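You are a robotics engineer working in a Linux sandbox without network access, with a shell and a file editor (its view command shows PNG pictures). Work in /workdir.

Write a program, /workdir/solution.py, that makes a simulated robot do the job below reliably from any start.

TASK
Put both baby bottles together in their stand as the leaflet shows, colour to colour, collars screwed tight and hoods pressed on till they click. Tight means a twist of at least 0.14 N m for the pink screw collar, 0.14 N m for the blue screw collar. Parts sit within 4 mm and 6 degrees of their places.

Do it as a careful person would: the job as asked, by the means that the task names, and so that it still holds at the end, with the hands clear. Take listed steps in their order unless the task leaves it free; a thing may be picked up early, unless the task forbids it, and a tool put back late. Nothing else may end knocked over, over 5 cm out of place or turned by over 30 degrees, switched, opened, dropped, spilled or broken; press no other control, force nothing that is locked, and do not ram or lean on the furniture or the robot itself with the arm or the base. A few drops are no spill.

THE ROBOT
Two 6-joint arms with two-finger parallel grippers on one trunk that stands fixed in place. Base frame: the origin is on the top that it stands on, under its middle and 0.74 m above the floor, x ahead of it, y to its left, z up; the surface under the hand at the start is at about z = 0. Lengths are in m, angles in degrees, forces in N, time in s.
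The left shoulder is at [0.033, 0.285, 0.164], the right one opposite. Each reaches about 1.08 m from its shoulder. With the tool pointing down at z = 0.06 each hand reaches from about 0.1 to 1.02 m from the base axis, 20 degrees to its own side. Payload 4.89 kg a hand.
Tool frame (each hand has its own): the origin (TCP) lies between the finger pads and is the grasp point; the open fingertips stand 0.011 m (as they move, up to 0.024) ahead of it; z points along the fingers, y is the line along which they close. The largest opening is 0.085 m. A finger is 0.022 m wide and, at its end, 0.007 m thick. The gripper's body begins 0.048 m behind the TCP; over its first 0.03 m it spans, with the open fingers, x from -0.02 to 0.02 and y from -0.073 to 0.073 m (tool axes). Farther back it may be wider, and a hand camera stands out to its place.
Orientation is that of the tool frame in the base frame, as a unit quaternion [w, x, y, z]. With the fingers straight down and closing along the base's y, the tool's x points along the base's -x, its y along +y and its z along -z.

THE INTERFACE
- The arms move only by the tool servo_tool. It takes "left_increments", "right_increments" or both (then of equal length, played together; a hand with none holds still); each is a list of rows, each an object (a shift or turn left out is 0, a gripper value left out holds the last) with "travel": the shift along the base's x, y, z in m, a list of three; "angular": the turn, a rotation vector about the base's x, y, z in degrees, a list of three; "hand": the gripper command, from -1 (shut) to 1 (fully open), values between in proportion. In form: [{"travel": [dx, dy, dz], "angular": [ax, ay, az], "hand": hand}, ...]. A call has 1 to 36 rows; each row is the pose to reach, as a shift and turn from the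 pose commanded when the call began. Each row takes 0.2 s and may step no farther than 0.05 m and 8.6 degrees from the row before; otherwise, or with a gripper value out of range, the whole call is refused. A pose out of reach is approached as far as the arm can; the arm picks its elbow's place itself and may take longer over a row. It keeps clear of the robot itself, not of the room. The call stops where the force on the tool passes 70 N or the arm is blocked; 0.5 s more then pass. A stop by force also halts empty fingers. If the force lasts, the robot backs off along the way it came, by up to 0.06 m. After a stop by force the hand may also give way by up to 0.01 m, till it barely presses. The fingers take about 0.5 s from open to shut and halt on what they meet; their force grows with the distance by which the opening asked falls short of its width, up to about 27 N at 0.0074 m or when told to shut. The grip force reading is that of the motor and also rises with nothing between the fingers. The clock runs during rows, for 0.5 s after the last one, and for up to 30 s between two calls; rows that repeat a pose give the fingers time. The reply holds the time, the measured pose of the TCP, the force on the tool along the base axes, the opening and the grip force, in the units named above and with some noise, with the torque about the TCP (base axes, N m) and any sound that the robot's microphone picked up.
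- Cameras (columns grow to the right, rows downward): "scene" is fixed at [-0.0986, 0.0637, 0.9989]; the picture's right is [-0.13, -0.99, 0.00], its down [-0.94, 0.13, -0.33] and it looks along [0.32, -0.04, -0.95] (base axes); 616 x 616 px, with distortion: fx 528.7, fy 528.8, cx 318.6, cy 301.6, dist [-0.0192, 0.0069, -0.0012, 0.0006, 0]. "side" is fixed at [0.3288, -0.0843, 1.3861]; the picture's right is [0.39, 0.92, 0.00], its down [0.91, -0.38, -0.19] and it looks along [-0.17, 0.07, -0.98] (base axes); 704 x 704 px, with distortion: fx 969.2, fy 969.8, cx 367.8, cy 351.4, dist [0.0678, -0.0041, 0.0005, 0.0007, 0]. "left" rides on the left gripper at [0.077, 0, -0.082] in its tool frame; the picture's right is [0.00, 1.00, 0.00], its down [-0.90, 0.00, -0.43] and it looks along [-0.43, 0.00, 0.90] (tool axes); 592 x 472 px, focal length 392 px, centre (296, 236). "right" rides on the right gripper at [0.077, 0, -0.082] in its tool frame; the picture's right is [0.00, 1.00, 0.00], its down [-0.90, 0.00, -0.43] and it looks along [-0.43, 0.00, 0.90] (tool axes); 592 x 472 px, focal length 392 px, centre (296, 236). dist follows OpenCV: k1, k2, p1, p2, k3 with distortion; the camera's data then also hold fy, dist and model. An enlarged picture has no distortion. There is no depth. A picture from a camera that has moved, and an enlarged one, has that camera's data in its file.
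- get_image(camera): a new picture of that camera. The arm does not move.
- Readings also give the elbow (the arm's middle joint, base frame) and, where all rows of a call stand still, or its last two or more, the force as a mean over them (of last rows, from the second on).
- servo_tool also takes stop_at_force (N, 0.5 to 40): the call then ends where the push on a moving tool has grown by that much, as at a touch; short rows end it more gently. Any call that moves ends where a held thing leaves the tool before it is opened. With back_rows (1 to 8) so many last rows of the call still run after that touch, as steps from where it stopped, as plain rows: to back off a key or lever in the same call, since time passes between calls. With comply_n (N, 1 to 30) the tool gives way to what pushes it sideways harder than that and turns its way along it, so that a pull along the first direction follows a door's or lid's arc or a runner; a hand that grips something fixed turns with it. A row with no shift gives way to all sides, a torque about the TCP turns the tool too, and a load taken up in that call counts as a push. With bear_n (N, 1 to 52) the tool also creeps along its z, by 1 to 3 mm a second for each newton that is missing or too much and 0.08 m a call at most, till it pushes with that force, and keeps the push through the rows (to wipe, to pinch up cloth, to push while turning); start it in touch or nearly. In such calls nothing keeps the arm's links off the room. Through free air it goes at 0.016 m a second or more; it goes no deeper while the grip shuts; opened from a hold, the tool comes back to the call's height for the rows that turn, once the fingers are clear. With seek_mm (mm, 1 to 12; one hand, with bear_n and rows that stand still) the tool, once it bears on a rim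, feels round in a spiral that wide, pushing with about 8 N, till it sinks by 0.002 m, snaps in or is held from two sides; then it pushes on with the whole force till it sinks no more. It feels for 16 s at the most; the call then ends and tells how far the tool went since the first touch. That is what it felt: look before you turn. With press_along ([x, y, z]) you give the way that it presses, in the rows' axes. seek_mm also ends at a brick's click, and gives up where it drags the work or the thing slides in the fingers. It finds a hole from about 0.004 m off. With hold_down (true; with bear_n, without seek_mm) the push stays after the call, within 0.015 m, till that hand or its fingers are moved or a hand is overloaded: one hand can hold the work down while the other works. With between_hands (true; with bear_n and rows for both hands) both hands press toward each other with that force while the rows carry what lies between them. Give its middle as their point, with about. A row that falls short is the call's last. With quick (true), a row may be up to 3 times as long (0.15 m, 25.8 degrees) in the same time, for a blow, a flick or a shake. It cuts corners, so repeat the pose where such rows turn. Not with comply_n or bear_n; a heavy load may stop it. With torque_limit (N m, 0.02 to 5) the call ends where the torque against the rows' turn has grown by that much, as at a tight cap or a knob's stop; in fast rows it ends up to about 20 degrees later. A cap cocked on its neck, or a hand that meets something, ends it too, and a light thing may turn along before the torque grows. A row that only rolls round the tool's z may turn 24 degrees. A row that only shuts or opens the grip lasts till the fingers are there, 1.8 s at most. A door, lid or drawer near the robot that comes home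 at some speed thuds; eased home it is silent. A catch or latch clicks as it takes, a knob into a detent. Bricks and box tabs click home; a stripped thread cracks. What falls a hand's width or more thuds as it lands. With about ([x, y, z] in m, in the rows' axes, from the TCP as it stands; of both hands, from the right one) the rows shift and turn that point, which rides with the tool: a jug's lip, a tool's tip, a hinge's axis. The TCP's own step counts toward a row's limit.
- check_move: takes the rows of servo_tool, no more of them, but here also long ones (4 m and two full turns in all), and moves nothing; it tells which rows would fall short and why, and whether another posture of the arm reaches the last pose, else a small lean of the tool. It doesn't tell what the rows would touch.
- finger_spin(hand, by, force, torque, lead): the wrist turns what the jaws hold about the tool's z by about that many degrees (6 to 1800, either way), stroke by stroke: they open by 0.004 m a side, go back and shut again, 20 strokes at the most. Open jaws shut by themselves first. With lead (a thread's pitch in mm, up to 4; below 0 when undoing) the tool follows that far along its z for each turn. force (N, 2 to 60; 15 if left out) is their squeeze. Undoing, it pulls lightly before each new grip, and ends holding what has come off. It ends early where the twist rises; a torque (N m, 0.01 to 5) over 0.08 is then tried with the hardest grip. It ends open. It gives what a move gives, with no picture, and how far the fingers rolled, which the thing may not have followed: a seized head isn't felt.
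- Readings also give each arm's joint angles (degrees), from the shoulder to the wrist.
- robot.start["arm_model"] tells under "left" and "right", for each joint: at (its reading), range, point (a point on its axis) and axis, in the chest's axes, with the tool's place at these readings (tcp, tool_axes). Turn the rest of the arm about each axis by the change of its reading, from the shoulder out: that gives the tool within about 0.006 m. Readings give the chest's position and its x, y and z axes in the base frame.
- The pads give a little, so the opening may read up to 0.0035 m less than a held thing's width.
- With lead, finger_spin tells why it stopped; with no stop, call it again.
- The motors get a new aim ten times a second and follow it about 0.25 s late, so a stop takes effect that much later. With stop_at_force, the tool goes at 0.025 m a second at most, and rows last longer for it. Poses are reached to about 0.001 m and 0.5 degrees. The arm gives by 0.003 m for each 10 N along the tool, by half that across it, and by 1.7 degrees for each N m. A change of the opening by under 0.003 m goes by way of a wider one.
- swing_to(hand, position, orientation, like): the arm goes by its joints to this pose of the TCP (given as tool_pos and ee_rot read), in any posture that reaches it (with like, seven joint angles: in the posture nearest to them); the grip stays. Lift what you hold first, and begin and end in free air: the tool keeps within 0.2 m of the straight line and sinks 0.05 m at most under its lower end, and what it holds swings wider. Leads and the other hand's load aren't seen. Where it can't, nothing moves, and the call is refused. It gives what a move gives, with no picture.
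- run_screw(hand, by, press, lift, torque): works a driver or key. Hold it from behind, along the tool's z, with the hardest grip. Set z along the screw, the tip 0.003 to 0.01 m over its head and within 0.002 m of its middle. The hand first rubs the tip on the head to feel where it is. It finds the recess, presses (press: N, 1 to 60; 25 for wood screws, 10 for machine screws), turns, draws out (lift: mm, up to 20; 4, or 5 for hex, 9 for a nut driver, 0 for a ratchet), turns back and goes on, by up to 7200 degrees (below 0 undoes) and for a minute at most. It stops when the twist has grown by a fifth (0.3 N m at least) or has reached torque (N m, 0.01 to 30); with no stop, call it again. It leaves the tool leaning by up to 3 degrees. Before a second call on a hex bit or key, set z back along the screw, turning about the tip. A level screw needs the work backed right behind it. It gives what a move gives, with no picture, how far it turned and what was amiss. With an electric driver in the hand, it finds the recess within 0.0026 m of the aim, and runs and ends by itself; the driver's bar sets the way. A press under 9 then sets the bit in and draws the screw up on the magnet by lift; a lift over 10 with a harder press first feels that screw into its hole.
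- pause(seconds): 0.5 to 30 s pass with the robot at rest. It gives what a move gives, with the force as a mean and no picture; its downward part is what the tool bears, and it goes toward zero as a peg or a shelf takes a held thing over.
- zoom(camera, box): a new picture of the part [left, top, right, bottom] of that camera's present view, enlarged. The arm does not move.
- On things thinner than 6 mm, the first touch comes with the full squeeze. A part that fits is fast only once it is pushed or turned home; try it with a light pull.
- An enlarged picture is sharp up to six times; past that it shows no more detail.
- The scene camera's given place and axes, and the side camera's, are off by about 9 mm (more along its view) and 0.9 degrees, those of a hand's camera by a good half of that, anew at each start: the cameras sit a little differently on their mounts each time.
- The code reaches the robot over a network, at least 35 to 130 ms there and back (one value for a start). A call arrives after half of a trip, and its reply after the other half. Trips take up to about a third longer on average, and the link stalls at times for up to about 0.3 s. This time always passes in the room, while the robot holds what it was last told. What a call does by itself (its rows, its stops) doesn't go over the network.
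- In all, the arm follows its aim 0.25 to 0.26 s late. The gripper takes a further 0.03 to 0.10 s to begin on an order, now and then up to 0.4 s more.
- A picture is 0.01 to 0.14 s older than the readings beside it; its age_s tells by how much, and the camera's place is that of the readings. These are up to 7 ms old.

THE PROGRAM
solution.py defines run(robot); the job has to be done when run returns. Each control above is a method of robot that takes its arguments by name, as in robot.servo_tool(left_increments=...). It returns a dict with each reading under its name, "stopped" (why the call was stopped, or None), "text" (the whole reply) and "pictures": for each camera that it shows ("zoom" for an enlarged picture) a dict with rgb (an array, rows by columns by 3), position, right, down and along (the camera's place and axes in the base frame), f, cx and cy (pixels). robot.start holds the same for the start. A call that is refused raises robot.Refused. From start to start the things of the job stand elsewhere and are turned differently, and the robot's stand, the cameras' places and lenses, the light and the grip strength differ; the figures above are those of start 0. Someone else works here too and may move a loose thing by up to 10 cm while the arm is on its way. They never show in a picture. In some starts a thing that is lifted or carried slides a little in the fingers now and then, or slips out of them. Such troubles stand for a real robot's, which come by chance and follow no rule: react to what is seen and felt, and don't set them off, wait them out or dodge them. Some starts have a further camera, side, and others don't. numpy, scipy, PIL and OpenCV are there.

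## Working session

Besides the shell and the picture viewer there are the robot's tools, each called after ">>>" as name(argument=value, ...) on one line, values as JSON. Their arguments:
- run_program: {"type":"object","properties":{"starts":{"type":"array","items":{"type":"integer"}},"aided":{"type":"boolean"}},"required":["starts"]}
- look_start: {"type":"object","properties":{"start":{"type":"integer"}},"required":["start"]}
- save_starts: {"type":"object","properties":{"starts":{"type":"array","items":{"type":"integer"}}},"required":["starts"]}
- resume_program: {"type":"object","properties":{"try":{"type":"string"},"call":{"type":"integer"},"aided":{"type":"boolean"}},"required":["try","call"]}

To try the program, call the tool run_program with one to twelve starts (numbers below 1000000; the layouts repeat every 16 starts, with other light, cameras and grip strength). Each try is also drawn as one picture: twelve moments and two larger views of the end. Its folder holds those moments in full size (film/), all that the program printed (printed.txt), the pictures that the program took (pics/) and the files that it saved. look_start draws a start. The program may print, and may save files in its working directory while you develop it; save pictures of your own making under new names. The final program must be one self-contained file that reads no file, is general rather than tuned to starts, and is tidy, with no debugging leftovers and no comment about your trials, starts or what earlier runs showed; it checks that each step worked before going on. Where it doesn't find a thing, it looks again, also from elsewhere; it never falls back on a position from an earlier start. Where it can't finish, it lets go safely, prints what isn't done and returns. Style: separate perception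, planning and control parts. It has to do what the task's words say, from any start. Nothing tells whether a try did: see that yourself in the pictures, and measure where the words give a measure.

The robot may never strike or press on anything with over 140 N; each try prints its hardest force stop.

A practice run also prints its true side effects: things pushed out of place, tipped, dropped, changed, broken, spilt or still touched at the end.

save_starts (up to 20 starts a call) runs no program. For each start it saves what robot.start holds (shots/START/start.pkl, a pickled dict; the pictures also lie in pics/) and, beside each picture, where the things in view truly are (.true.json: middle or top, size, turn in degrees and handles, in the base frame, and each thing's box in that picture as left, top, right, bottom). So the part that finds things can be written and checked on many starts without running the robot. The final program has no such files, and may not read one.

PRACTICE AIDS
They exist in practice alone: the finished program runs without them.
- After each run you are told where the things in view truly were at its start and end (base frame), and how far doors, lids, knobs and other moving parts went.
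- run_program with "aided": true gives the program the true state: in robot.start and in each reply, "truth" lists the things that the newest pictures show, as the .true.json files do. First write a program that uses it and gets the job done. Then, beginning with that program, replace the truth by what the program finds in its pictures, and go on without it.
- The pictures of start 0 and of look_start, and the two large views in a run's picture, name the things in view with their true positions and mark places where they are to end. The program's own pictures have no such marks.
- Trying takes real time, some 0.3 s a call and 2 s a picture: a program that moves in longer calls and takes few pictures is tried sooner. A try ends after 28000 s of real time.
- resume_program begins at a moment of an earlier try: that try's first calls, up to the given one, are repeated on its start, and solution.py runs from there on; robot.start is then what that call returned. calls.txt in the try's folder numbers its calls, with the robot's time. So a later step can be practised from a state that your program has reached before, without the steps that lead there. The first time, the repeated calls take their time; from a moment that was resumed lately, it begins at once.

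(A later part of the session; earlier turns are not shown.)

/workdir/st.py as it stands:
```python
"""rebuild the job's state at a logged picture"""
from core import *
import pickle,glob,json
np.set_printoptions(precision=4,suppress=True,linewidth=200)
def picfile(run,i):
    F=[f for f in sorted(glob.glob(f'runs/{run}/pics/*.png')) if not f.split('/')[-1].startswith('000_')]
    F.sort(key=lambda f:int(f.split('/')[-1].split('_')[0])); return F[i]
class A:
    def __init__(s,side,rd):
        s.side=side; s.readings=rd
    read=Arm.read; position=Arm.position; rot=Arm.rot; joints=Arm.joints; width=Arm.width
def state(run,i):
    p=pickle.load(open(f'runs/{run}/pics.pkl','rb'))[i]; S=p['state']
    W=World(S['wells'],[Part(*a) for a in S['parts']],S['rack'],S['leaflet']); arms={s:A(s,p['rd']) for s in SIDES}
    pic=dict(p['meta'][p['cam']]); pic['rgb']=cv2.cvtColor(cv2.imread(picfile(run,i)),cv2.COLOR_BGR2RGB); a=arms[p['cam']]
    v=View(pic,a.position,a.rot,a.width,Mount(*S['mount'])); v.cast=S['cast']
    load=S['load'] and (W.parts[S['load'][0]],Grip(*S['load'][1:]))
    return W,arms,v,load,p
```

```bash
cd /workdir; ls; wc -l src/*.py core.py solution.py; cat mkcore.sh; nproc
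```

```text
__pycache__
an_chk.py
arms.py
arms2.py
build.sh
cal.py
core.py
cov.py
cov2.py
cs.py
dev.sh
feas.py
feas2.py
feas3.py
feas4.py
feas5.py
feas6.py
geo.py
last.sh
mkcore.sh
mkres.py
mont.py
off.py
pics
pl.py
prof.py
pv.py
runs
shots
sol_v24.py
sol_v33.py
solution.py
src
src_v24
src_v33
st.py
start0
sub.py
t1.py
t10.py
t11.py
t12.py
t13.py
t14.py
t15.py
t16.py
t17.py
t2.py
t3.py
t4.py
t5.py
t6.py
t7.py
t8.py
t9.py
tfall.py
th.py
tmar.py
truth.py
ts.py
ts2.py
tst.py
tw.py
unused.py
view
xb.sh
    11 src/a_head.py
   161 src/b2_parts.py
   119 src/b_kin.py
   264 src/c1_fit.py
   358 src/c2_find.py
    34 src/c_aided.py
   458 src/d_plan.py
   126 src/e_ctl.py
   421 src/f_job.py
    26 src/x1.py
    48 src/x10.py
     3 src/x11.py
    17 src/x12.py
    15 src/x13.py
    47 src/x14.py
    12 src/x15.py
    41 src/x16.py
    16 src/x2.py
    24 src/x3.py
    13 src/x4.py
    24 src/x5.py
    14 src/x6.py
    21 src/x7.py
    16 src/x8.py
    12 src/x9.py
    80 src/x_aid.py
    95 src/z_dev.py
  1918 core.py
  1874 solution.py
  6268 total
cd /workdir; cat src/a_head.py src/b_kin.py src/b2_parts.py src/c1_fit.py src/c2_find.py src/d_plan.py src/e_ctl.py src/f_job.py > core.py
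2
```

```bash
cd /workdir; cat t17.py; ls runs | tail -30
```

```text
"""take stock again on the logged recovery surveys"""
import sys,importlib,time
sys.modules['core']=importlib.import_module(sys.argv[1])
from st import *
from multiprocessing import Pool
KIND={'baby':'bottle','vent':'vent','teat':'teat','collar':'collar','hood':'hood'}
def kind(n): return next((v for a,v in KIND.items() if a in n),None)
def one(a):
    run,t,idx=a; S=[state(run,i) for i in idx]; W=S[0][0]; V=[s[2] for s in S]; T=S[-1][4]['truth']; t0=time.process_time()
    stacked=[p for p in W.parts if p.well]; wanted=[(k,OWN_COLOUR.get(k,c)) for k in ORDER for c in COLOURS if not W.has(k,c)]
    F=find_parts(V,wanted,World(W.wells,stacked,None,W.leaflet),True,[])
    def err(f):
        t=min((t for t in T if kind(t['name'])==f.kind and (f.colour not in COLOURS or f.colour in t['name'])),key=lambda t:np.linalg.norm(t['centre']-f.middle)); return 1000*np.linalg.norm(t['centre']-f.middle),t['tilt']
    odd=[f"{f.name}{'*'*f.fallen} z{1000*f.middle[2]:.0f} tilt {np.degrees(np.arccos(f.axis[2])):.0f}({err(f)[1]}) e{err(f)[0]:.0f}" for f in F if f.fallen or err(f)[0]>4 or f.foot[2]>0.02]
    return f'{run[-2:]} t{t:.0f} {len(F)}/{len(wanted)} {time.process_time()-t0:.0f}s {odd}'
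jobs=[]
for run in sorted(glob.glob(sys.argv[2])):
    run=run[5:]; P=pickle.load(open(f'runs/{run}/pics.pkl','rb'))
    for l in open(f'runs/{run}/log.txt'):
        if 'DROPPED' in l or 'TOPPLED' in l or 'slipped' in l:
            t=float(l.split()[0]); jobs.append((run,t,[i for i,p in enumerate(P) if p['t']>t and p['tag']=='survey'][:6]))
with Pool(2) as p:
    for r in p.imap(one,[j for j in jobs if len(j[2])==6]): print(r,flush=True)
033_start91
033_start92
033_start93
033_start94
033_start95
033_start96
033_start97
033_start98
034_start91
034_start93
035_start100
035_start101
035_start102
035_start103
035_start104
035_start105
035_start106
035_start107
035_start108
035_start109
035_start110
035_start99
036_start16
036_start17
036_start18
036_start20
036_start22
036_start24
036_start26
036_start27
```

```bash
cd /workdir; sh mkcore.sh; (OMP_NUM_THREADS=1 timeout 1500 python3 t17.py core 'runs/036_start2[2467]' > /tmp/t17.out 2>&1 &); cat src/a_head.py src/b_kin.py src/b2_parts.py
```

```text
"""Assemble two baby bottles in their stand: bottle, vent tube, teat, screw collar, hood."""
import itertools
from dataclasses import dataclass, field, replace
from functools import partial

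import cv2
import numpy as np
from scipy import ndimage
from scipy.optimize import least_squares, linear_sum_assignment
from scipy.spatial.transform import Rotation

# ======================================================================================
# Geometry of the robot
# ======================================================================================
UP = np.array([0.0, 0.0, 1.0])
TOOL_DOWN = np.diag([-1.0, 1.0, -1.0])
SIDES = ("left", "right")
MIRROR = {"left": np.array([1.0, 1.0, 1.0]), "right": np.array([1.0, -1.0, 1.0])}
SHOULDER = np.array([0.06, 0.42, 0.164])
UPPER_ARM, FOREARM, WRIST_ASIDE, WRIST_AHEAD, WRIST_TO_TCP = 0.425, 0.392, 0.134, 0.1, 0.242
JOINT_LOW = np.radians([-165, -90, 8, -60, 15, -170])
JOINT_HIGH = np.radians([165, 107, 160, 268, 140, 170])
MAX_OPENING = 0.085


def other(side):
    return SIDES[1 - SIDES.index(side)]


def turn(axis, angle):
    """Rotation matrices about one base axis (0, 1 or 2); angle in radians, of any shape."""
    angle = np.asarray(angle, float)
    i, j = (axis + 1) % 3, (axis + 2) % 3
    m = np.zeros(angle.shape + (3, 3))
    m[..., axis, axis] = 1
    m[..., i, i] = m[..., j, j] = np.cos(angle)
    m[..., j, i] = np.sin(angle)
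    m[..., i, j] = -np.sin(angle)
    return m


def tool_rotation(yaw, lean=0.0):
    """Tool pointing down, turned by yaw; a positive lean tips the wrist away from its camera."""
    return turn(2, yaw) @ turn(1, lean) @ TOOL_DOWN


def rotation_vector(matrix):
    return Rotation.from_matrix(matrix).as_rotvec()


def forward(side, q):
    """Places of an arm's joints and its tool pose for joint angles q (..., 6)."""
    q = np.asarray(q, float)
    pan = turn(2, -q[..., 0])
    ahead, aside = pan[..., :, 0], pan[..., :, 1]

    def link(angle):
        return np.sin(angle)[..., None] * ahead + np.cos(angle)[..., None] * UP

    pitch = q[..., 1] + q[..., 2] - q[..., 3]
    rot = pan @ turn(1, pitch) @ turn(0, q[..., 4] - np.pi / 2) @ turn(2, q[..., 5]) @ TOOL_DOWN
    elbow = SHOULDER + UPPER_ARM * link(q[..., 1])
    wrist = elbow + FOREARM * link(q[..., 1] + q[..., 2])
    bend = wrist - WRIST_ASIDE * aside
    hand = bend + WRIST_AHEAD * link(pitch + np.pi / 2)
    m = MIRROR[side]
    places = dict(shoulder=SHOULDER + 0 * aside, aside=aside, elbow=elbow, wrist=wrist, bend=bend,
                  hand=hand, tcp=hand + WRIST_TO_TCP * rot[..., :, 2])
    places = {name: value * m for name, value in places.items()}
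    places["rot"] = rot * np.outer(m, m)
    return places


def inverse(side, position, rot):
    """Joint angles (elbow up, wrist unflipped) for tool poses; NaN where out of reach."""
    m = MIRROR[side]
    rot = rot * np.outer(m, m)
    hand = position * m - WRIST_TO_TCP * rot[..., :, 2] - SHOULDER
    with np.errstate(invalid="ignore"):
        radius = np.hypot(hand[..., 0], hand[..., 1])
        pan = -np.arctan2(hand[..., 1], hand[..., 0]) - np.arcsin(WRIST_ASIDE / radius)
        local = turn(2, pan) @ rot @ TOOL_DOWN
        pitch = np.arctan2(local[..., 0, 2], local[..., 2, 2])
        roll = -np.arcsin(np.clip(local[..., 1, 2], -1, 1))
        spin = np.arctan2(local[..., 1, 0], local[..., 1, 1])
        out = np.sqrt(radius ** 2 - WRIST_ASIDE ** 2) - WRIST_AHEAD * np.cos(pitch)
        high = hand[..., 2] + WRIST_AHEAD * np.sin(pitch)
        elbow = np.arccos((out ** 2 + high ** 2 - UPPER_ARM ** 2 - FOREARM ** 2) / (2 * UPPER_ARM * FOREARM))
        lift = np.arctan2(out, high) - np.arctan2(FOREARM * np.sin(elbow), UPPER_ARM + FOREARM * np.cos(elbow))
        q = np.stack([pan, lift, elbow, lift + elbow - pitch, roll + np.pi / 2, spin], -1)
        within = np.all((q >= JOINT_LOW) & (q <= JOINT_HIGH), -1)
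    return np.where(within[..., None], q, np.nan)


def arm_capsules(places):
    """The arm as capsules (start, end, radius); the first four are its base and upper arm."""
    s, a, e, w, b, h = (places[k] for k in ("shoulder", "aside", "elbow", "wrist", "bend", "hand"))
    z = places["rot"][..., :, 2]
    return [(s - 0.17 * UP, s, 0.066),
            (s, s - 0.158 * a, 0.063),
            (s - 0.138 * a, e - 0.138 * a, 0.054),
            (e - 0.158 * a, e - 0.015 * a, 0.062),
            (e - 0.007 * a, w - 0.007 * a, 0.043),
            (w + 0.015 * a, b, 0.044),
            (b - 0.25 * (h - b), h, 0.044),
            (h - 0.025 * z, h + 0.14 * z, 0.041)]


def finger_reach(opening):
    """How far the fingertips stand ahead of the TCP at this opening."""
    return 0.024 - 0.013 * (opening / MAX_OPENING) ** 2.5


def gripper_spheres(opening):
    """Rows of x, y, z, radius in the tool frame that cover fingers, linkage and camera."""
    half, tip = opening / 2, finger_reach(opening)
    knuckle = 0.045 + 0.2 * opening
    spheres = [(0.0, 0.0, -0.075, 0.033), (0.06, 0.0, -0.105, 0.012), (0.089, 0.0, -0.098, 0.021),
               (-0.042, 0.0, -0.085, 0.019), (-0.042, 0.0, -0.11, 0.019)]
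    for sy, sx in itertools.product((-1, 1), repeat=2):
        spheres += [(0.006 * sx, sy * (half + 0.004), tip - 0.005, 0.0055),
                    (0.005 * sx, sy * (half + 0.006), tip - 0.017, 0.008),
                    (0.005 * sx, sy * (half + 0.007), tip - 0.031, 0.009),
                    (0.007 * sx, sy * (half + 0.02), tip - 0.047, 0.012),
                    (0.007 * sx, sy * (half + 0.02 + knuckle) / 2, tip - 0.066, 0.014),
                    (0.007 * sx, sy * knuckle, -0.07, 0.014),
                    (0.007 * sx, sy * 0.03, -0.07, 0.016)]
    return np.array(spheres)


# ======================================================================================
# The things of the job
# ======================================================================================
@dataclass(frozen=True)
class Shape:
    """A body of revolution; heights count from its foot."""
    bulk: tuple            # cylinders (radius, bottom, top) that contain it
    width: float           # what the fingers read when they hold it
    floor: float           # the fingers stay above this height
    bite: float            # how far from the fingertips its axis crosses the pads
    rests: float           # height of its foot where it waits
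    seat: float            # height of its foot once it is put on
    engage: float          # how far it slides down over what is beneath it
    slant: float = 0       # the tilt, in degrees, at which it may be let go to settle on its foot
    leans: tuple = (0, 60)  # the least and the greatest angle, in degrees, between its axis and the fingers
    endwise: bool = False  # whether the fingers close on its two ends
    play: float = 0.022    # how much wider than it the fingers open
    lower: tuple = ()      # lower floors that will do at need
    shallower: tuple = ()  # smaller bites that will do at need

    @property
    def height(self):
        return self.bulk[-1][2]

    @property
    def radius(self):
        return max(radius for radius, _, _ in self.bulk)


SHAPES = {
    "bottle": Shape(((0.029, 0.0, 0.106), (0.0235, 0.106, 0.122)), 0.058, 0.068, 0.016, 0.0, 0.010, 0.026),
    "vent": Shape(((0.004, 0.0, 0.062), (0.022, 0.062, 0.070), (0.009, 0.070, 0.084)),
                  0.0166, 0.0715, 0.006, 0.016, 0.064, 0.068),
    "teat": Shape(((0.022, 0.0, 0.003), (0.018, 0.003, 0.024), (0.008, 0.024, 0.047)),
                  0.0128, 0.029, 0.006, 0.0, 0.134, 0.016),
    "collar": Shape(((0.028, 0.0, 0.026),), 0.056, 0.003, 0.010, 0.0, 0.127, 0.054),
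    "hood": Shape(((0.0275, 0.0, 0.051),), 0.055, 0.004, 0.012, 0.0, 0.140, 0.041),
}
# For standing up what has fallen over. A lying teat's nipple is too low for leaning fingers: they take its flange.
FALLEN_SHAPES = {kind: replace(SHAPES[kind], play=0.014, **{"shallower": (0.004,), **changes}) for kind, changes in (
    ("bottle", dict(leans=(0, 130), lower=(0.043, 0.018))),
    ("vent", dict(leans=(0, 90))),
    ("teat", dict(leans=(0, 130), slant=42, width=0.044, floor=-0.011, bite=0.012, shallower=(0.009,))),
    ("collar", dict(leans=(0, 140), slant=35, floor=0.001)),
    ("hood", dict(leans=(0, 140), slant=20, floor=0.01)))}
# For drawing it out of a corner that leaves no room for that grip: by its thin end, or by both ends.
WEDGED_SHAPES = {kind: replace(SHAPES[kind], play=0.014, **changes) for kind, changes in (
    ("bottle", dict(leans=(0, 130), width=0.046, floor=0.1, bite=0.008)),
    ("vent", dict(leans=(50, 130), width=0.008, floor=0.012, bite=0.005, lower=(0.002,))),
    ("teat", dict(leans=(90, 130), slant=42, floor=0.027, bite=0.005)),
    ("collar", dict(leans=(90, 90), endwise=True, width=0.026, floor=0.002, bite=0.0)),
    ("hood", dict(leans=(90, 90), endwise=True, width=0.051, floor=0.0145, bite=0.005)))}
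ORDER = ("bottle", "vent", "teat", "collar", "hood")
COLOURS = ("pink", "blue")
OWN_COLOUR = {"vent": "green", "teat": "yellow"}
STAND_HALF = np.array([0.108, 0.05, 0.018])
STAND_TOP, WELL_SPACING = 0.036, 0.116
RACK_HALF, RACK_TOP, RACK_SPACING = np.array([0.066, 0.036, 0.039]), 0.078, 0.076
LEAFLET_WIDTH, LEAFLET_DEPTH, LEAFLET_HEIGHT = 0.42, 0.146, 0.265


@dataclass(eq=False)
class Part:
    kind: str
    colour: str
    foot: np.ndarray
    axis: np.ndarray = field(default_factory=UP.copy)
    well: str = None
    fallen: bool = False
    wedged: bool = False

    @property
    def shape(self):
        return (WEDGED_SHAPES if self.wedged else FALLEN_SHAPES if self.fallen else SHAPES)[self.kind]

    @property
    def middle(self):
        return self.foot + self.shape.height / 2 * self.axis

    @property
    def name(self):
        return f"{self.colour} {self.kind}"

    @property
    def in_rack(self):
        return self.kind == "vent" and not (self.well or self.fallen) and abs(self.foot[2] - self.shape.rests) < 0.002

    def spine(self):
        return self.foot + np.linspace(0, self.shape.height, 6)[:, None] * self.axis

    def solids(self):
        return [cylinder(self.foot + bottom * self.axis, radius, top - bottom, self.axis)
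                for radius, bottom, top in self.shape.bulk]


@dataclass
class World:
    """Where things were last seen. Rack and leaflet are given as (x, y, yaw)."""
    wells: dict = field(default_factory=dict)
    parts: list = field(default_factory=list)
    rack: np.ndarray = None
    leaflet: np.ndarray = None

    def stack(self, colour):
        return sorted((part for part in self.parts if part.well == colour), key=lambda part: ORDER.index(part.kind))

    def has(self, kind, colour):
        return any(part.kind == kind for part in self.stack(colour))

    def loose(self, kind, colour):
        """The parts of this kind that could still go on the bottle of this colour."""
        return [part for part in self.parts
                if part.well is None and (part.kind, part.colour) == (kind, OWN_COLOUR.get(kind, colour))]

    def seat(self, kind, colour):
        """A part of this kind as it sits on the bottle of this colour."""
        return Part(kind, OWN_COLOUR.get(kind, colour), self.wells[colour] + SHAPES[kind].seat * UP, well=colour)

    def sits(self, part):
        return np.linalg.norm(part.foot - self.seat(part.kind, part.well).foot) < 0.005

    def move_stand(self, wells):
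        for part in self.parts:
            if part.well:
                part.foot = part.foot + wells[part.well] - self.wells[part.well]
        self.wells = wells

    def move_rack(self, vents):
        """Place the rack by the vent tubes that hang in it."""
        if len(vents) == 2:
            first, second = (vent.foot[:2] for vent in vents)
            self.rack = np.array([*(first + second) / 2, np.arctan2(*(second - first)[::-1])])
        elif vents and self.rack is not None:
            holes = self.rack[:2] + np.outer((-0.5, 0.5), RACK_SPACING * turn(2, self.rack[2])[:2, 0])
            self.rack[:2] += min(vents[0].foot[:2] - holes, key=np.linalg.norm)

    def stand(self):
        x, y, yaw = stand_pose(self.wells)
        return box(np.array([x, y, STAND_HALF[2]]), STAND_HALF, turn(2, yaw))

    def solids(self, without=()):
        solids = [solid for part in self.parts if part not in without for solid in part.solids()]
        if self.wells:
            solids.append(self.stand())
        if self.rack is not None:
            solids.append(box(np.array([*self.rack[:2], RACK_HALF[2] - 0.007]), RACK_HALF, turn(2, self.rack[2])))
        if self.leaflet is not None:
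            solids.append(leaflet_solid(self.leaflet))
        return solids

    def room(self, points, without=()):
        """How far points are from the nearest thing on the table, the robot's own feet included."""
        return np.min([solid(points) for solid in self.solids(without) + MAST + ARM_BASES], 0)

    def open_places(self, places, level):
        """Those of the places where something could rest: on the table, or at the level of the stand's top."""
        places = places + level * UP
        borne = (self.stand()(places) < 0.005) | (level == 0)
        return places[borne & (self.room(places + 0.01 * UP) > 0.005)]
```

```bash
cd /workdir; cat src/c1_fit.py
```

```text
# ======================================================================================
# Perception: pictures and outlines
# ======================================================================================
# Each colour is bounded by lines a * red + b * yellow >= least in the plane of chroma().
COLOUR_RANGES = {"pink": ((1, -1, 0.12), (0, -1, -0.16)), "blue": ((-1, -1, 0.16), (0, -1, 0.02)),
                 "green": ((-1, 0, 0.2), (0, 1, 0.05)), "yellow": ((-1, 1, 0.19), (1, 0, -0.05)),
                 "pale": ((0, -1, -0.16),)}
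GLOSSY_RIM = 0.004  # this far in from its outline, a part mirrors the table more than it shows its own colour


@dataclass
class Mount:
    """Place of a hand's camera and its axes (right, down, along) in the tool frame."""
    place: np.ndarray
    axes: np.ndarray

    def shifted(self, change):
        return Mount(self.place + change[:3], Rotation.from_rotvec(change[3:]).as_matrix() @ self.axes)


def chroma(rgb):
    """Red over green and green over blue as logarithms, which light and shade hardly change."""
    logs = np.log(rgb.astype(np.float32) + 10)
    return logs[..., :2] - logs[..., 1:]


def ramp(value, low, high):
    return np.clip((value - low) / (high - low), 0, 1)


def tint(likeness):
    return ramp(likeness, -0.04, 0.05)


def finger_hulls(opening):
    """Corners of convex pieces that cover the fingers, in the tool frame."""
    half, tip = opening / 2, finger_reach(opening)

    def corners(x, ys, zs):
        return list(itertools.product((-x, x), ys, zs))

    joint = corners(0.014, (half + 0.004, half + 0.034), (tip - 0.04, tip - 0.06))
    pieces = [corners(0.0115, (half - 0.0005, half + 0.008), (tip + 0.0005, tip - 0.039)),
              corners(0.008, (half + 0.01,), (tip - 0.006,)) + joint,
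              corners(0.02, (0.012, 0.06 + 0.2 * opening), (-0.065,)) + joint]
    return [np.array(piece) * (1, sign, 1) for piece in pieces for sign in (-1, 1)]


class View:
    """A picture of a hand's camera, with the pose of that hand."""

    def __init__(self, picture, position, rot, opening, mount):
        self.rgb = cv2.GaussianBlur(np.asarray(picture["rgb"]), (0, 0), 0.6)
        self.f, self.centre = picture["f"], np.array([picture["cx"], picture["cy"]]) - 0.5
        self.position, self.rot, self.opening = position, rot, opening
        self.cast = np.zeros(2)
        self.place_camera(mount)

    def place_camera(self, mount):
        self.origin, self.axes = self.position + self.rot @ mount.place, self.rot @ mount.axes
        self.free = np.zeros(self.rgb.shape[:2], np.uint8)
        self.free[3:-3, 3:-3] = 1
        for hull in finger_hulls(self.opening):
            pixels = self.project(self.position + hull @ self.rot.T).round().astype(np.int32)
            cv2.fillConvexPoly(self.free, cv2.convexHull(pixels), 0)
        self.free = cv2.erode(self.free, np.ones((5, 5), np.uint8))

    def depth(self, points):
        return (points - self.origin) @ self.axes[:, 2]

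    def project(self, points):
        local = (points - self.origin) @ self.axes
        return self.centre + self.f * local[..., :2] / np.maximum(local[..., 2:], 0.005)

    def cell(self, points):
        """Column and row of the pixel nearest to each point."""
        limit = np.array(self.free.shape[::-1]) - 1
        return np.moveaxis(np.clip(self.project(points), 0, limit).round().astype(int), -1, 0)

    def shows(self, points):
        """Which points lie in the picture and are not hidden by the fingers."""
        column, row = self.cell(points)
        return (self.free[row, column] > 0) & (self.depth(points) > 0.02)

    def sample(self, pixels):
        return cv2.remap(self.rgb, pixels.astype(np.float32), None, cv2.INTER_LINEAR,
                         borderMode=cv2.BORDER_REPLICATE).astype(np.float32)

    def likeness(self, rgb, colour):
        """How far each pixel lies inside a colour's range (below 0: outside); "pale" is all that is not wood."""
        red, yellow = np.moveaxis(chroma(rgb) - self.cast, -1, 0)
        return np.min([a * red + b * yellow - least for a, b, least in COLOUR_RANGES[colour]], 0)


@dataclass
class Outline:
    """Points where a thing's edge should show, each with the outward normal of its plane of sight."""
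    points: np.ndarray
    normals: np.ndarray
    colours: np.ndarray

    def only(self, keep):
        return Outline(self.points[keep], self.normals[keep], self.colours[keep])


def sight_normals(points, tangents, outward, origin):
    normals = np.cross(tangents, points - origin)
    normals /= np.linalg.norm(normals, axis=-1, keepdims=True) + 1e-12
    return normals * np.sign(np.sum(normals * outward, -1, keepdims=True))


class Lathe:
    """A body of revolution from corners (radius, height); above clear_from it is transparent."""

    def __init__(self, corners, clear_from=np.inf):
        corners = np.array(corners, float)
        self.corners = np.vstack([(0, corners[0, 1]), corners, (0, corners[-1, 1])])
        self.clear_from = clear_from
        sides = np.diff(self.corners, axis=0)
        self.lengths = np.linalg.norm(sides, axis=1)
        self.tangents = sides / self.lengths[:, None]
        self.normals = self.tangents[:, ::-1] * (1, -1)

    def radius_at(self, height):
        return np.interp(height, self.corners[:, 1] + 1e-9 * np.arange(len(self.corners)), self.corners[:, 0])

    def pierced(self, points, origin, front_only=False):
        """Which lines of sight from the origin through these points, in the body's frame, pass through it."""
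        rays = origin - points
        rays /= np.linalg.norm(rays, axis=-1, keepdims=True)
        near = np.geomspace(0.001, 0.15, 24)
        levels = (self.corners[:, 1] + [[-1e-4], [1e-4]]).ravel()
        steps = np.hstack([(levels - points[:, 2:]) / (rays[:, 2:] + 1e-9), np.tile([*near, *-near], (len(points), 1))])
        path = points[:, None] + (np.maximum(steps, 0) if front_only else steps)[..., None] * rays[:, None]
        return np.any(np.hypot(path[..., 0], path[..., 1]) < self.radius_at(path[..., 2]) - 0.00015, 1)

    def outline(self, origin, colour, spacing=0.0018):
        """The outline in the body's own frame, as seen from the origin."""
        distance, bearing = np.hypot(*origin[:2]) + 1e-9, np.arctan2(origin[1], origin[0])
        across, up = self.normals.T
        offset = across * self.corners[1:, 0] + up * (self.corners[1:, 1] - origin[2])
        rows = []
        for i, (radius, height) in enumerate(self.corners[1:-1]):
            angles = np.linspace(-np.pi, np.pi, int(2 * np.pi * radius / spacing), endpoint=False)
            below, above = (across[j] * distance * np.cos(angles) > offset[j] for j in (i, i + 1))
            if height == self.clear_from:
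                rows += [(radius, height, angle, 0, 0, 0, 1) for angle in angles[below]]
            elif self.normals[i] @ self.tangents[i + 1] < 0:
                rows += [(radius, height, angle, 0, 0, *(self.normals[i] + self.normals[i + 1]))
                         for angle in angles[below != above]]
        for i in np.nonzero(np.abs(offset) < np.abs(across) * distance)[0]:
            angle, count = np.arccos(offset[i] / (across[i] * distance)), int(self.lengths[i] / spacing) + 1
            for t, sign in itertools.product((np.arange(count) + 0.5) / count * self.lengths[i], (-1, 1)):
                rows.append((*(self.corners[i] + t * self.tangents[i]), sign * angle, *self.tangents[i], *self.normals[i]))
        rows = np.array(rows)
        spokes = turn(2, bearing + rows[:, 2])[:, :, 0]
        points, tangents, outward = (rows[:, [i]] * spokes + rows[:, [i + 1]] * UP for i in (0, 3, 5))
        tangents = np.where(tangents.any(1, keepdims=True), tangents, np.cross(UP, spokes))
        outline = Outline(points, sight_normals(points, tangents, outward, origin),
                          np.where(points[:, 2] > self.clear_from, "pale", colour))
        seam = points[:, 2] == self.clear_from
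        return outline.only(np.where(seam, ~self.pierced(points, origin, True), ~self.pierced(points, origin)))


@dataclass
class Sighting:
    """A pose fitted to a picture."""
    foot: np.ndarray
    frame: np.ndarray
    seen: float = 0.0        # the share of the outline that is in sight
    score: float = 0.0       # the share of that which the picture bears out
    coloured: float = 0.0    # the same for its coloured stretches alone
    edges: np.ndarray = None

    @property
    def axis(self):
        return self.frame[:, 2]

    @property
    def weight(self):
        return self.score * min(1.0, self.seen / 0.6)


def edge_evidence(view, outline, reach):
    """Search lines across the outline: how edge-like each step along them is, and where exactly."""
    pixels = view.project(outline.points)
    across = outline.normals @ view.axes[:, :2]
    gain = 1 / np.linalg.norm(across, axis=1)
    across *= gain[:, None]
    gain *= view.f / view.depth(outline.points)
    lines = pixels[:, None] + np.arange(-reach - 4.5, reach + 5)[:, None] * across[:, None]
    rgb, deeper = view.sample(lines), view.sample(lines - (GLOSSY_RIM * gain[:, None] * across)[:, None])
    like, like_deeper = np.zeros((2, *rgb.shape[:2]))
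    for colour in set(outline.colours):
        group = outline.colours == colour
        like[group], like_deeper[group] = view.likeness(rgb[group], colour), view.likeness(deeper[group], colour)

    def at(values, offset):
        first = int(offset + 4.5)
        return values[:, first:first + 2 * reach + 1]

    jump = at(rgb, 1.5) - at(rgb, -1.5)
    before, here, after = (np.maximum(np.sum(jump * (at(rgb, t + 0.5) - at(rgb, t - 0.5)), -1), 0) for t in (-1, 0, 1))
    peak = np.clip((after - before) / (2 * np.maximum(2 * here - before - after, 1e-3)), -1, 1)
    sharp = np.where(np.abs(peak) < 0.75, 1.0, 0.6) * np.tanh(np.linalg.norm(jump, axis=-1) / 10)
    inside = tint(np.maximum.reduce([at(like, t) for t in (-1.5, -2.5, -4.5)] + [at(like_deeper, -1.5)]))
    fall = np.tanh(np.maximum(at(like, -1.5) + at(like, -2.5) - at(like, 1.5) - at(like, 2.5), 0) / 0.16)
    evidence = sharp * inside * (0.3 + 0.7 * fall * (1 - 0.6 * tint(at(like, 2.5))))
    offsets = np.arange(-reach, reach + 1) + peak
    return pixels, across, gain, evidence, offsets


def best_shift(across, evidence, reach):
    """Offsets along the search lines that the best shift of the whole outline in the picture gives."""
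    steps = np.arange(-reach, reach + 1, 1 + reach // 16)
    shifts = np.stack(np.meshgrid(steps, steps), -1).reshape(-1, 2)
    shifts = shifts[np.linalg.norm(shifts, axis=1) <= reach]
    tolerant = ndimage.gaussian_filter1d(evidence, 1 + reach / 20, axis=1)
    offsets = shifts @ across.T
    totals = tolerant[np.arange(len(across)), np.round(offsets).astype(int) + reach].sum(1)
    return offsets[np.argmax(totals * (1 - 0.15 * np.sum(shifts ** 2, 1) / reach ** 2))]


def fit_outline(view, outline_of, foot, frame, freedom, search, hidden=None):
    """Move a body until its outline lies on the picture's edges.

    outline_of(origin) gives the outline in the body's frame. Each row of freedom is a motion (shift, then
    turn about the foot) of the size that is to be expected; search is how far off the guess may be.
    """
    amounts = np.zeros(len(freedom))
    sighting = Sighting(foot, frame)
    for stage, window in enumerate((8.0, 4.0, 2.0, 1.0)):
        whole = outline_of((view.origin - sighting.foot) @ sighting.frame)
        outline = Outline(sighting.foot + whole.points @ sighting.frame.T, whole.normals @ sighting.frame.T, whole.colours)
        outline = outline.only(view.shows(outline.points))
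        if hidden and len(outline.points):
            outline = outline.only(~hidden(outline.points))
        if len(outline.points) < 12:
            return Sighting(foot, frame)
        wide = 0 if stage else int(np.clip(search * view.f / view.depth(foot), 3, 60))
        reach = max(wide, int(2 * window) + 1)
        pixels, across, gain, evidence, offsets = edge_evidence(view, outline, reach)
        expected = best_shift(across, evidence, reach) if wide else np.zeros(len(pixels))
        lever = np.cross(outline.points - sighting.foot, outline.normals)
        slopes = gain[:, None] * np.hstack([outline.normals, lever]) @ freedom.T
        lines = np.arange(len(pixels))
        for _ in range(4):
            weights = evidence / (1 + ((offsets - expected[:, None]) / window) ** 2) ** 2
            chosen = np.argmax(weights, 1)
            weight, found = weights[lines, chosen], offsets[lines, chosen]
            weighted = slopes.T * weight ** 2 / window ** 2
            step = np.linalg.solve(weighted @ slopes + np.eye(len(amounts)), weighted @ found - amounts)
            expected = slopes @ step
        amounts += step
        motion = amounts @ freedom
        good = (evidence[lines, chosen] > 0.5) & (np.abs(found - expected) < 1.5)
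        borne = evidence[lines, chosen] * ramp(np.abs(found - expected), 2.5, 1.0)
        coloured = borne[outline.colours != "pale"]
        sighting = Sighting(foot + motion[:3], Rotation.from_rotvec(motion[3:]).as_matrix() @ frame,
                            len(pixels) / len(whole.points), borne.mean(), coloured.sum() / max(len(coloured), 8),
                            (pixels + found[:, None] * across)[good])
    return sighting
```

```bash
cd /workdir; cat src/c2_find.py
```

```text
# ======================================================================================
# Perception: finding the things
# ======================================================================================
PROFILES = {kind: Lathe(np.array(corners) / 1000, clear_from) for kind, clear_from, corners in (
    ("bottle", 41.5 / 1000, [(27, 0), (29.1, 2.9), (29.1, 41.5), (29, 90.4), (27.4, 97.8), (23.3, 105), (22.5, 121.3)]),
    ("vent", np.inf, [(4.1, 0), (4.5, 62), (17, 62), (17, 68), (21.8, 68), (21.8, 69.6), (8.4, 70), (8.4, 83), (7.4, 84)]),
    ("teat", np.inf, [(21.9, 0), (21.9, 2.3), (18.2, 3), (18.5, 8.1), (16.9, 15.5), (12.7, 21.8), (7.3, 27.1), (6.2, 30.7),
                      (6, 36.1), (6.8, 41.3), (5.7, 45), (2.4, 47.2)]),
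    ("collar", np.inf, [(27.8, 0), (28, 0.9), (27.8, 20), (23.5, 20), (23.6, 24.9), (22.4, 26.2)]),
    ("hood", np.inf, [(27.2, 0), (27.4, 12), (27, 23.7), (25.6, 35.4), (21, 46.8), (13, 50), (5, 51)]))}
RING_RADIUS = 0.038
RING = Lathe([(RING_RADIUS, STAND_TOP - 0.0001), (RING_RADIUS, STAND_TOP)])
# Where each kind shows as a round patch from above: height over the table, inner and outer radius.
PATCHES = {"bottle": (0.075, 0.0, 0.032), "vent": (0.086, 0.0, 0.022), "teat": (0.01, 0.0, 0.021),
           "collar": (0.02, 0.0, 0.028), "hood": (0.03, 0.0, 0.028), "ring": (STAND_TOP, 0.028, RING_RADIUS)}
# The tilts at which a fallen part comes to rest: on its side first, then propped up by something or upside down.
TILTS = {"bottle": (90, 72, 54), "vent": (75, 50, 25, 0), "teat": (111,), "collar": (90, 180), "hood": (96, 180)}
COLOURED_AT = {"bottle": 0.02, "vent": 0.066, "teat": 0.012, "collar": 0.013, "hood": 0.025}
WOOD_CHROMA = np.array([0.186, 0.325])
GRID_STEP = 0.003
TABLE_GRID = np.moveaxis(np.mgrid[-0.12:0.6:GRID_STEP, -0.6:0.6:GRID_STEP, 0:1], 0, -1)[:, :, 0]
SHIFTS = np.eye(6)[:3]
SURE = 0.4


def wood_cast(views):
    """A camera's colour cast, from the table top that fills most of its pictures."""
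    pixels = np.vstack([chroma(view.rgb[::4, ::4])[view.free[::4, ::4] > 0] for view in views])
    wood = np.median(pixels[pixels[:, 1] > np.median(pixels[:, 1]) - 0.05], 0)
    return wood - WOOD_CHROMA


def colour_peaks(views, colour, patch, count, sift=np.asarray):
    """Places over which the pictures show a patch of this colour, likeliest first."""
    level, inner, outer = patch
    points = TABLE_GRID + level * UP
    radius = np.hypot(*np.mgrid[-18:19, -18:19]) * GRID_STEP
    inside, around = (radius >= inner) & (radius <= outer), (radius > outer + 0.004) & (radius < outer + 0.014)
    kernel = np.float32(inside / inside.sum() - 0.7 * around / around.sum())
    responses = [cv2.filter2D(np.float32(view.shows(points) * tint(view.likeness(view.sample(view.project(points)), colour))),
                              -1, kernel) for view in views]
    response = np.sort(responses, 0)[-2:].mean(0)
    peaks = (response == ndimage.maximum_filter(response, 9)) & (response > 0.06)
    return sift(TABLE_GRID[peaks][np.argsort(-response[peaks])])[:count]


def hidden_by(view, parts, floor=-np.inf):
    """A test for points that lie behind one of the parts or below a level."""
    def hidden(points):
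        result = points[:, 2] < floor
        for part in parts:
            if segment_distance(part.middle, view.origin, points).min() < 0.07:
                frame = upright_to(part.axis)
                result |= PROFILES[part.kind].pierced((points - part.foot) @ frame, (view.origin - part.foot) @ frame, True)
        return result
    return hidden


def fit_part(view, part, freedom, search, others=(), in_air=False):
    """Fit a part's outline, starting from where it is thought to be."""
    floor = STAND_TOP if part.well else RACK_TOP if part.in_rack and not in_air else -np.inf
    return fit_outline(view, lambda origin: PROFILES[part.kind].outline(origin, part.colour), part.foot,
                       upright_to(part.axis), freedom, search,
                       hidden_by(view, [other_part for other_part in others if other_part is not part], floor))


def fit_ring(view, colour, well, freedom, search, others=()):
    return fit_outline(view, lambda origin: RING.outline(origin, colour), well, np.eye(3), freedom, search,
                       hidden_by(view, others))


def find_stand(views, world):
    """The two wells, where the pictures best show both rings the right distance apart; None if they do not."""
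    guesses = [world.wells] if world.wells else []
    for view in views:
        rings = [[fit_ring(view, colour, seed, SHIFTS[:2] * 0.02, 0.015)
                  for seed in colour_peaks([view], colour, PATCHES["ring"], 3)] for colour in COLOURS]
        guesses += [{"pink": pink.foot, "blue": blue.foot} for pink, blue in itertools.product(*rings)
                    if min(pink.weight, blue.weight) > SURE
                    and abs(np.linalg.norm(pink.foot - blue.foot) - WELL_SPACING) < 0.008]

    def support(wells):
        stacked = [replace(part, foot=part.foot + wells[part.well] - world.wells[part.well])
                   for part in world.parts if part.well]
        return min(sum(fit_ring(view, colour, wells[colour], SHIFTS[:2] * 0.002, 0.004, stacked).weight ** 2
                       for view in views) for colour in COLOURS)

    return max(guesses, key=support, default=None)


def wells_at(pose):
    along = WELL_SPACING / 2 * turn(2, pose[2])[:, 0]
    middle = np.array([*pose[:2], 0.0])
    return {"pink": middle - along, "blue": middle + along}


def stand_pose(wells):
    pink, blue = (wells[colour] for colour in COLOURS)
    return np.array([*(pink + blue)[:2] / 2, np.arctan2(*(blue - pink)[1::-1])])


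def calibrate(views, mount, wells):
    """The camera's mount and the wells that agree best with the rings in all pictures, and the misfit in pixels."""
    rings = [(view, colour, fit_ring(view, colour, wells[colour], SHIFTS * 0.02, 0.025))
             for view in views for colour in COLOURS]
    rings = [(view, colour, ring.edges) for view, colour, ring in rings if ring.score > 0.6 and ring.seen > 0.5]
    if len(rings) < 5:
        return mount, wells, np.inf

    def misfits(x):
        moved, places = mount.shifted(x[:6]), wells_at(x[6:])
        rows = []
        for view, colour, edges in rings:
            origin = view.position + view.rot @ moved.place
            rays = np.column_stack([(edges - view.centre) / view.f, np.ones(len(edges))]) @ (view.rot @ moved.axes).T
            depth = (STAND_TOP - origin[2]) / rays[:, 2]
            radius = np.linalg.norm((origin + rays * depth[:, None] - places[colour])[:, :2], axis=1)
            rows.append((radius - RING_RADIUS) * view.f / depth)
        return rows

    x = least_squares(lambda x: np.concatenate(misfits(x) + [x[:3] / 0.0025, x[3:6] / 0.005]),
                      np.concatenate([np.zeros(6), stand_pose(wells)]), loss="soft_l1", f_scale=0.5, x_scale=0.001).x
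    return mount.shifted(x[:6]), wells_at(x[6:]), max(np.median(np.abs(row)) for row in misfits(x))


def find_leaflet(views):
    """Pose of the leaflet, from where its pale face ends against the table; None if it is not seen."""
    pale = [tint(view.likeness(view.rgb, "pale")) for view in views]
    slope = np.array([LEAFLET_DEPTH, 0.0, LEAFLET_HEIGHT]) / np.hypot(LEAFLET_DEPTH, LEAFLET_HEIGHT)
    sideways = np.array([0.0, 1.0, 0.0])
    edge = [(y * sideways, slope, (1, 0, 0)) for y in np.linspace(-0.19, 0.19, 12)]
    edge += [(sign * LEAFLET_WIDTH / 2 * sideways + s * slope, -sign * sideways, -sign * sideways)
             for sign in (-1, 1) for s in (0.02, 0.04, 0.06, 0.08)]
    points, inward, backward = np.swapaxes(np.array(edge, float), 0, 1)

    def contrast(poses, gap):
        probes = np.stack([points + gap * inward, points - gap * backward])
        probes = np.einsum("nij,abj->nabi", turn(2, poses[:, 2]), probes) + poses[:, None, None] * (1, 1, 0)
        total, count = 0.0, 0
        for view, image in zip(views, pale):
            column, row = view.cell(probes)
            shown = view.shows(probes).all(1)
            values = image[row, column]
            total, count = total + shown * (values[:, 0] - values[:, 1]), count + shown
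        return np.mean(total / np.maximum(count, 1), 1)

    pose, score = np.array([0.38, 0.0, 0.0]), 0.0
    for step, counts in ((0.016, (12, 22, 7)), (0.006, (3, 4, 3)), (0.002, (3, 3, 3))):
        axes = [np.arange(-n, n + 1) * size for n, size in zip(counts, (step, step, 5 * step))]
        poses = pose + np.array(list(itertools.product(*axes)))
        scores = np.concatenate([contrast(chunk, 1.5 * step) for chunk in np.array_split(poses, len(poses) // 2000 + 1)])
        pose, score = poses[np.argmax(scores)], scores.max()
    return pose if score > 0.3 else None


def lowest_point(part):
    down = part.axis[2] * part.axis - UP
    points = part.foot + PROFILES[part.kind].corners @ (down / (np.linalg.norm(down) + 1e-9), part.axis)
    return points[np.argmin(points[:, 2])]


def move_part(part, foot, axis):
    """Give a part a new pose; one that has fallen over stays on what it rests on."""
    level = lowest_point(part)[2]
    part.foot, part.axis = foot, axis / np.linalg.norm(axis)
    if part.fallen:
        part.foot = foot + (level - lowest_point(part)[2]) * UP
    return part


def lying(kind, colour, place, heading, tilt):
    """A fallen part with its most coloured stretch over this place."""
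    axis = turn(2, np.radians(heading)) @ turn(1, np.radians(tilt)) @ UP
    return move_part(Part(kind, colour, place, fallen=True), place - COLOURED_AT[kind] * axis, axis)


def turned_over(part):
    return replace(part, foot=part.foot + part.shape.height * part.axis, axis=-part.axis, fallen=bool(part.axis[2] > -0.99))


def play_of(part, size):
    """The motions that are open to a part where it rests."""
    if part.well:
        return SHIFTS * size * 2 / 3
    across = np.cross(UP, part.axis)
    if np.linalg.norm(across) > 0.03:
        turns = [(part.middle, 2 * size / part.shape.height * UP), (lowest_point(part), 10 * size * across / np.linalg.norm(across))]
    else:
        turns = [(part.middle, 10 * size * spin) for spin in np.eye(3)[:2]]
    return np.vstack([SHIFTS[:2] * size] + [[*np.cross(spin, part.foot - pivot), *spin] for pivot, spin in turns * part.fallen])


def confirm(views, part, others):
    """Move a guessed part to where the pictures agree on it; returns how well the best two bear it out."""
    def sightings(size, search):
        fits = [fit_part(view, part, play_of(part, size), search, others) for view in views if view.shows(part.middle)]
        return sorted(fits, key=lambda fit: -fit.weight)

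    rough = sightings(0.01, 0.015)[:2]
    if not rough or rough[0].weight < SURE:
        return 0.0
    move_part(part, *np.average([(fit.foot, fit.axis) for fit in rough], 0, [fit.weight ** 4 for fit in rough]))
    fine = sightings(0.0005, 0.0)
    return sum(fit.weight for fit in fine[:2]) / 2 * ramp(max([fit.coloured for fit in fine], default=0), 0.2, 0.5)


def best_fits(views, parts):
    """For each of the two pictures that show these guesses best, the guess that fits it best."""
    middles = np.array([part.middle for part in parts])
    for view in sorted(views, key=lambda view: view.shows(middles).sum())[-2:]:
        fit, part = max(((fit_part(view, part, play_of(part, 0.01), 0.012), part) for part in parts), key=lambda pair: pair[0].weight)
        yield move_part(replace(part), fit.foot, fit.axis)


def standing_guesses(views, kind, colour, world):
    shade, count = ("pale", 14) if kind == "bottle" else (colour, 5)
    seeds = colour_peaks(views, shade, PATCHES[kind], count, partial(world.open_places, level=0.0))
    return [Part(kind, colour, seed + SHAPES[kind].rests * UP) for seed in seeds]


def fallen_guesses(views, kind, colour, world):
    """For each patch of its colour, the ways that a part would best lie there; and where it might stand on the stand."""
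    guesses = []
    for level, tilt in itertools.product((0.0, STAND_TOP), TILTS[kind]):
        model = lying(kind, colour, level * UP, 0, tilt)
        patch = ((model.foot + COLOURED_AT[kind] * model.axis)[2], 0.0, 0.02)
        for seed in colour_peaks(views, colour, patch, 2 if level else 4, partial(world.open_places, level=level)):
            guesses += best_fits(views, [lying(kind, colour, seed, heading, tilt) for heading in range(0, 360, 30)])
    places = world.open_places(TABLE_GRID[::6, ::6].reshape(-1, 3), STAND_TOP)
    return guesses + list(best_fits(views, [Part(kind, colour, place) for place in places]))


def overlap(first, second):
    return (np.linalg.norm((first.middle - second.middle)[:2]) < 0.035
            or min(solid(a.spine()).min() for a, b in ((first, second), (second, first)) for solid in b.solids()) < 0)


def find_parts(views, wanted, world, fallen_too, seated):
    """Parts for the wanted (kind, colour) pairs, no two in one place; those that no picture shows are left out.

    They are sought on the table and at the places on the bottles that are given as seated.
    """
    guessers = [(standing_guesses, 1.0)] + fallen_too * [(fallen_guesses, 0.85)]
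    guesses = [(trust * confirm(views, guess, world.parts), guess) for name in dict.fromkeys(wanted)
               for guesser, trust in guessers for guess in guesser(views, *name, world)]
    guesses = [(score, guess) for score, guess in guesses if not any(overlap(guess, part) for part in world.parts)]
    guesses += [(confirm(views, guess, world.parts) * world.sits(guess), guess) for guess in seated]
    places, table, scores = [], {}, np.zeros((len(wanted), len(guesses)))
    for score, guess in sorted(guesses, key=lambda pair: -pair[0]):
        place = next((i for i, first in enumerate(places) if overlap(guess, first)), len(places))
        places[place:place + 1] = places[place:place + 1] or [guess]
        for row, name in enumerate(wanted):
            if name == (guess.kind, guess.colour) and score > max(0.75 * SURE, scores[row, place]):
                scores[row, place], table[row, place] = score, guess
    return [table[cell] for cell in zip(*linear_sum_assignment(-scores ** 2)) if cell in table]


def find_in_hand(view, part, grip):
    """How a part sits between the fingers, starting from how it was last held; None if it is not there."""
    x, y, z = view.rot.T
    pads = view.position + (finger_reach(part.shape.width) - part.shape.bite) * z
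    best = None
    tilts = [0 * y] + [sign * tilt for tilt in (0.15 * y, 0.1 * x, 0.35 * y) for sign in (1, -1)]
    for tilt, slide in itertools.product(tilts, (0.0, 0.008)):
        swing = Rotation.from_rotvec(tilt).as_matrix()
        axis = swing @ view.rot @ grip.axis
        guess = replace(part, foot=pads + swing @ (view.position + view.rot @ grip.foot - pads) - slide * axis, axis=axis)
        freedom = np.array([[*shift, 0, 0, 0] for shift in (0.003 * x, 0.0015 * y, 0.003 * z)]
                           + [[*np.cross(pivot, guess.foot - pads), *pivot] for pivot in (0.03 * y, 0.015 * x)])
        sighting = fit_part(view, guess, freedom, 0.005, in_air=True)
        if best is None or sighting.score > best.score + 0.03:
            best = sighting
        if best.score > 0.7:
            break
    return Grip((best.foot - view.position) @ view.rot, best.axis @ view.rot) if best.score > SURE * 0.75 else None


class Eyes:
    """Takes pictures with the hands' cameras and keeps the world up to date with them."""

    def __init__(self, robot, arms, world):
        self.robot, self.arms, self.world = robot, arms, world
        self.casts = {side: np.zeros(2) for side in SIDES}
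        self.mounts = {}
        for side, arm in arms.items():
            picture = robot.start["pictures"][side]
            axes = arm.rot.T @ np.column_stack([picture[name] for name in ("right", "down", "along")])
            self.mounts[side] = Mount((picture["position"] - arm.position) @ arm.rot, Rotation.from_matrix(axes).as_matrix())

    def look(self, side):
        arm = self.arms[side]
        view = View(self.robot.get_image(camera=side)["pictures"][side], arm.position, arm.rot, arm.width, self.mounts[side])
        view.cast = self.casts[side]
        return view

    def first_sight(self, side, views):
        """Learn a camera's colour cast and roughly where stand and leaflet are; True if the stand was seen."""
        self.casts[side] = wood_cast(views)
        for view in views:
            view.cast = self.casts[side]
        if self.world.leaflet is None:
            self.world.leaflet = find_leaflet(views)
        self.world.wells = find_stand(views, World()) or self.world.wells
        return bool(self.world.wells)

    def calibrate(self, side, views):
        mount, wells, misfit = calibrate(views, self.mounts[side], self.world.wells)
        if misfit > 1.0:
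            return False
        self.mounts[side], self.world.wells = mount, wells
        for view in views:
            view.place_camera(mount)
        return True

    def take_stock(self, views, fallen_too, offered=()):
        """Find everything anew in pictures from above; True if nothing is missing.

        Offered are the (kind, colour) pairs of parts that have been brought to their bottle and may be on it.
        """
        world = self.world
        leaflet, wells = find_leaflet(views), find_stand(views, world)
        if leaflet is not None:
            world.leaflet = leaflet
        if max(np.linalg.norm(wells[colour] - world.wells[colour]) for colour in COLOURS) > 0.003:
            world.move_stand(wells)
        stacked = [part for part in world.parts if part.well]
        wanted = [(kind, OWN_COLOUR.get(kind, colour)) for kind in ORDER for colour in COLOURS if not world.has(kind, colour)]
        seated = [world.seat(*name) for name in offered if not world.has(*name)]
        found = find_parts(views, wanted, World(world.wells, stacked, None, world.leaflet), fallen_too, seated)
        world.move_rack([part for part in found if part.in_rack])
        world.parts = stacked + found
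        return len(found) == len(wanted) and world.leaflet is not None

    def locate(self, view, part):
        """Measure a part from near by, and which way up a loose collar is; True if it is about where it was."""
        others = [other_part for other_part in self.world.parts if other_part is not part]
        guesses = [part, turned_over(part)] if part.kind == "collar" and not part.well else [part]
        sighting, guess = max(((fit_part(view, guess, play_of(guess, 0.006), 0.01, others), guess) for guess in guesses),
                              key=lambda pair: pair[0].weight + 0.1 * (pair[1] is part))
        if sighting.weight > SURE:
            part.fallen = guess.fallen
            move_part(part, sighting.foot, sighting.axis)
        return sighting.weight > SURE

    def in_hand(self, view, part, grip):
        grip = find_in_hand(view, part, grip)
        if grip:
            grip.place(part, view.position, view.rot)
        return grip

    def target(self, view, colour):
        """What the next part has to meet, seen past the part in the hand: the well, or the top of its stack."""
        stack, parts = self.world.stack(colour), self.world.parts
        if len(stack) > 1:
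            return fit_part(view, stack[-1], SHIFTS[:2] * 0.005, 0.01, parts)
        return fit_ring(view, colour, self.world.wells[colour], SHIFTS[:2] * 0.005, 0.01, parts)
```

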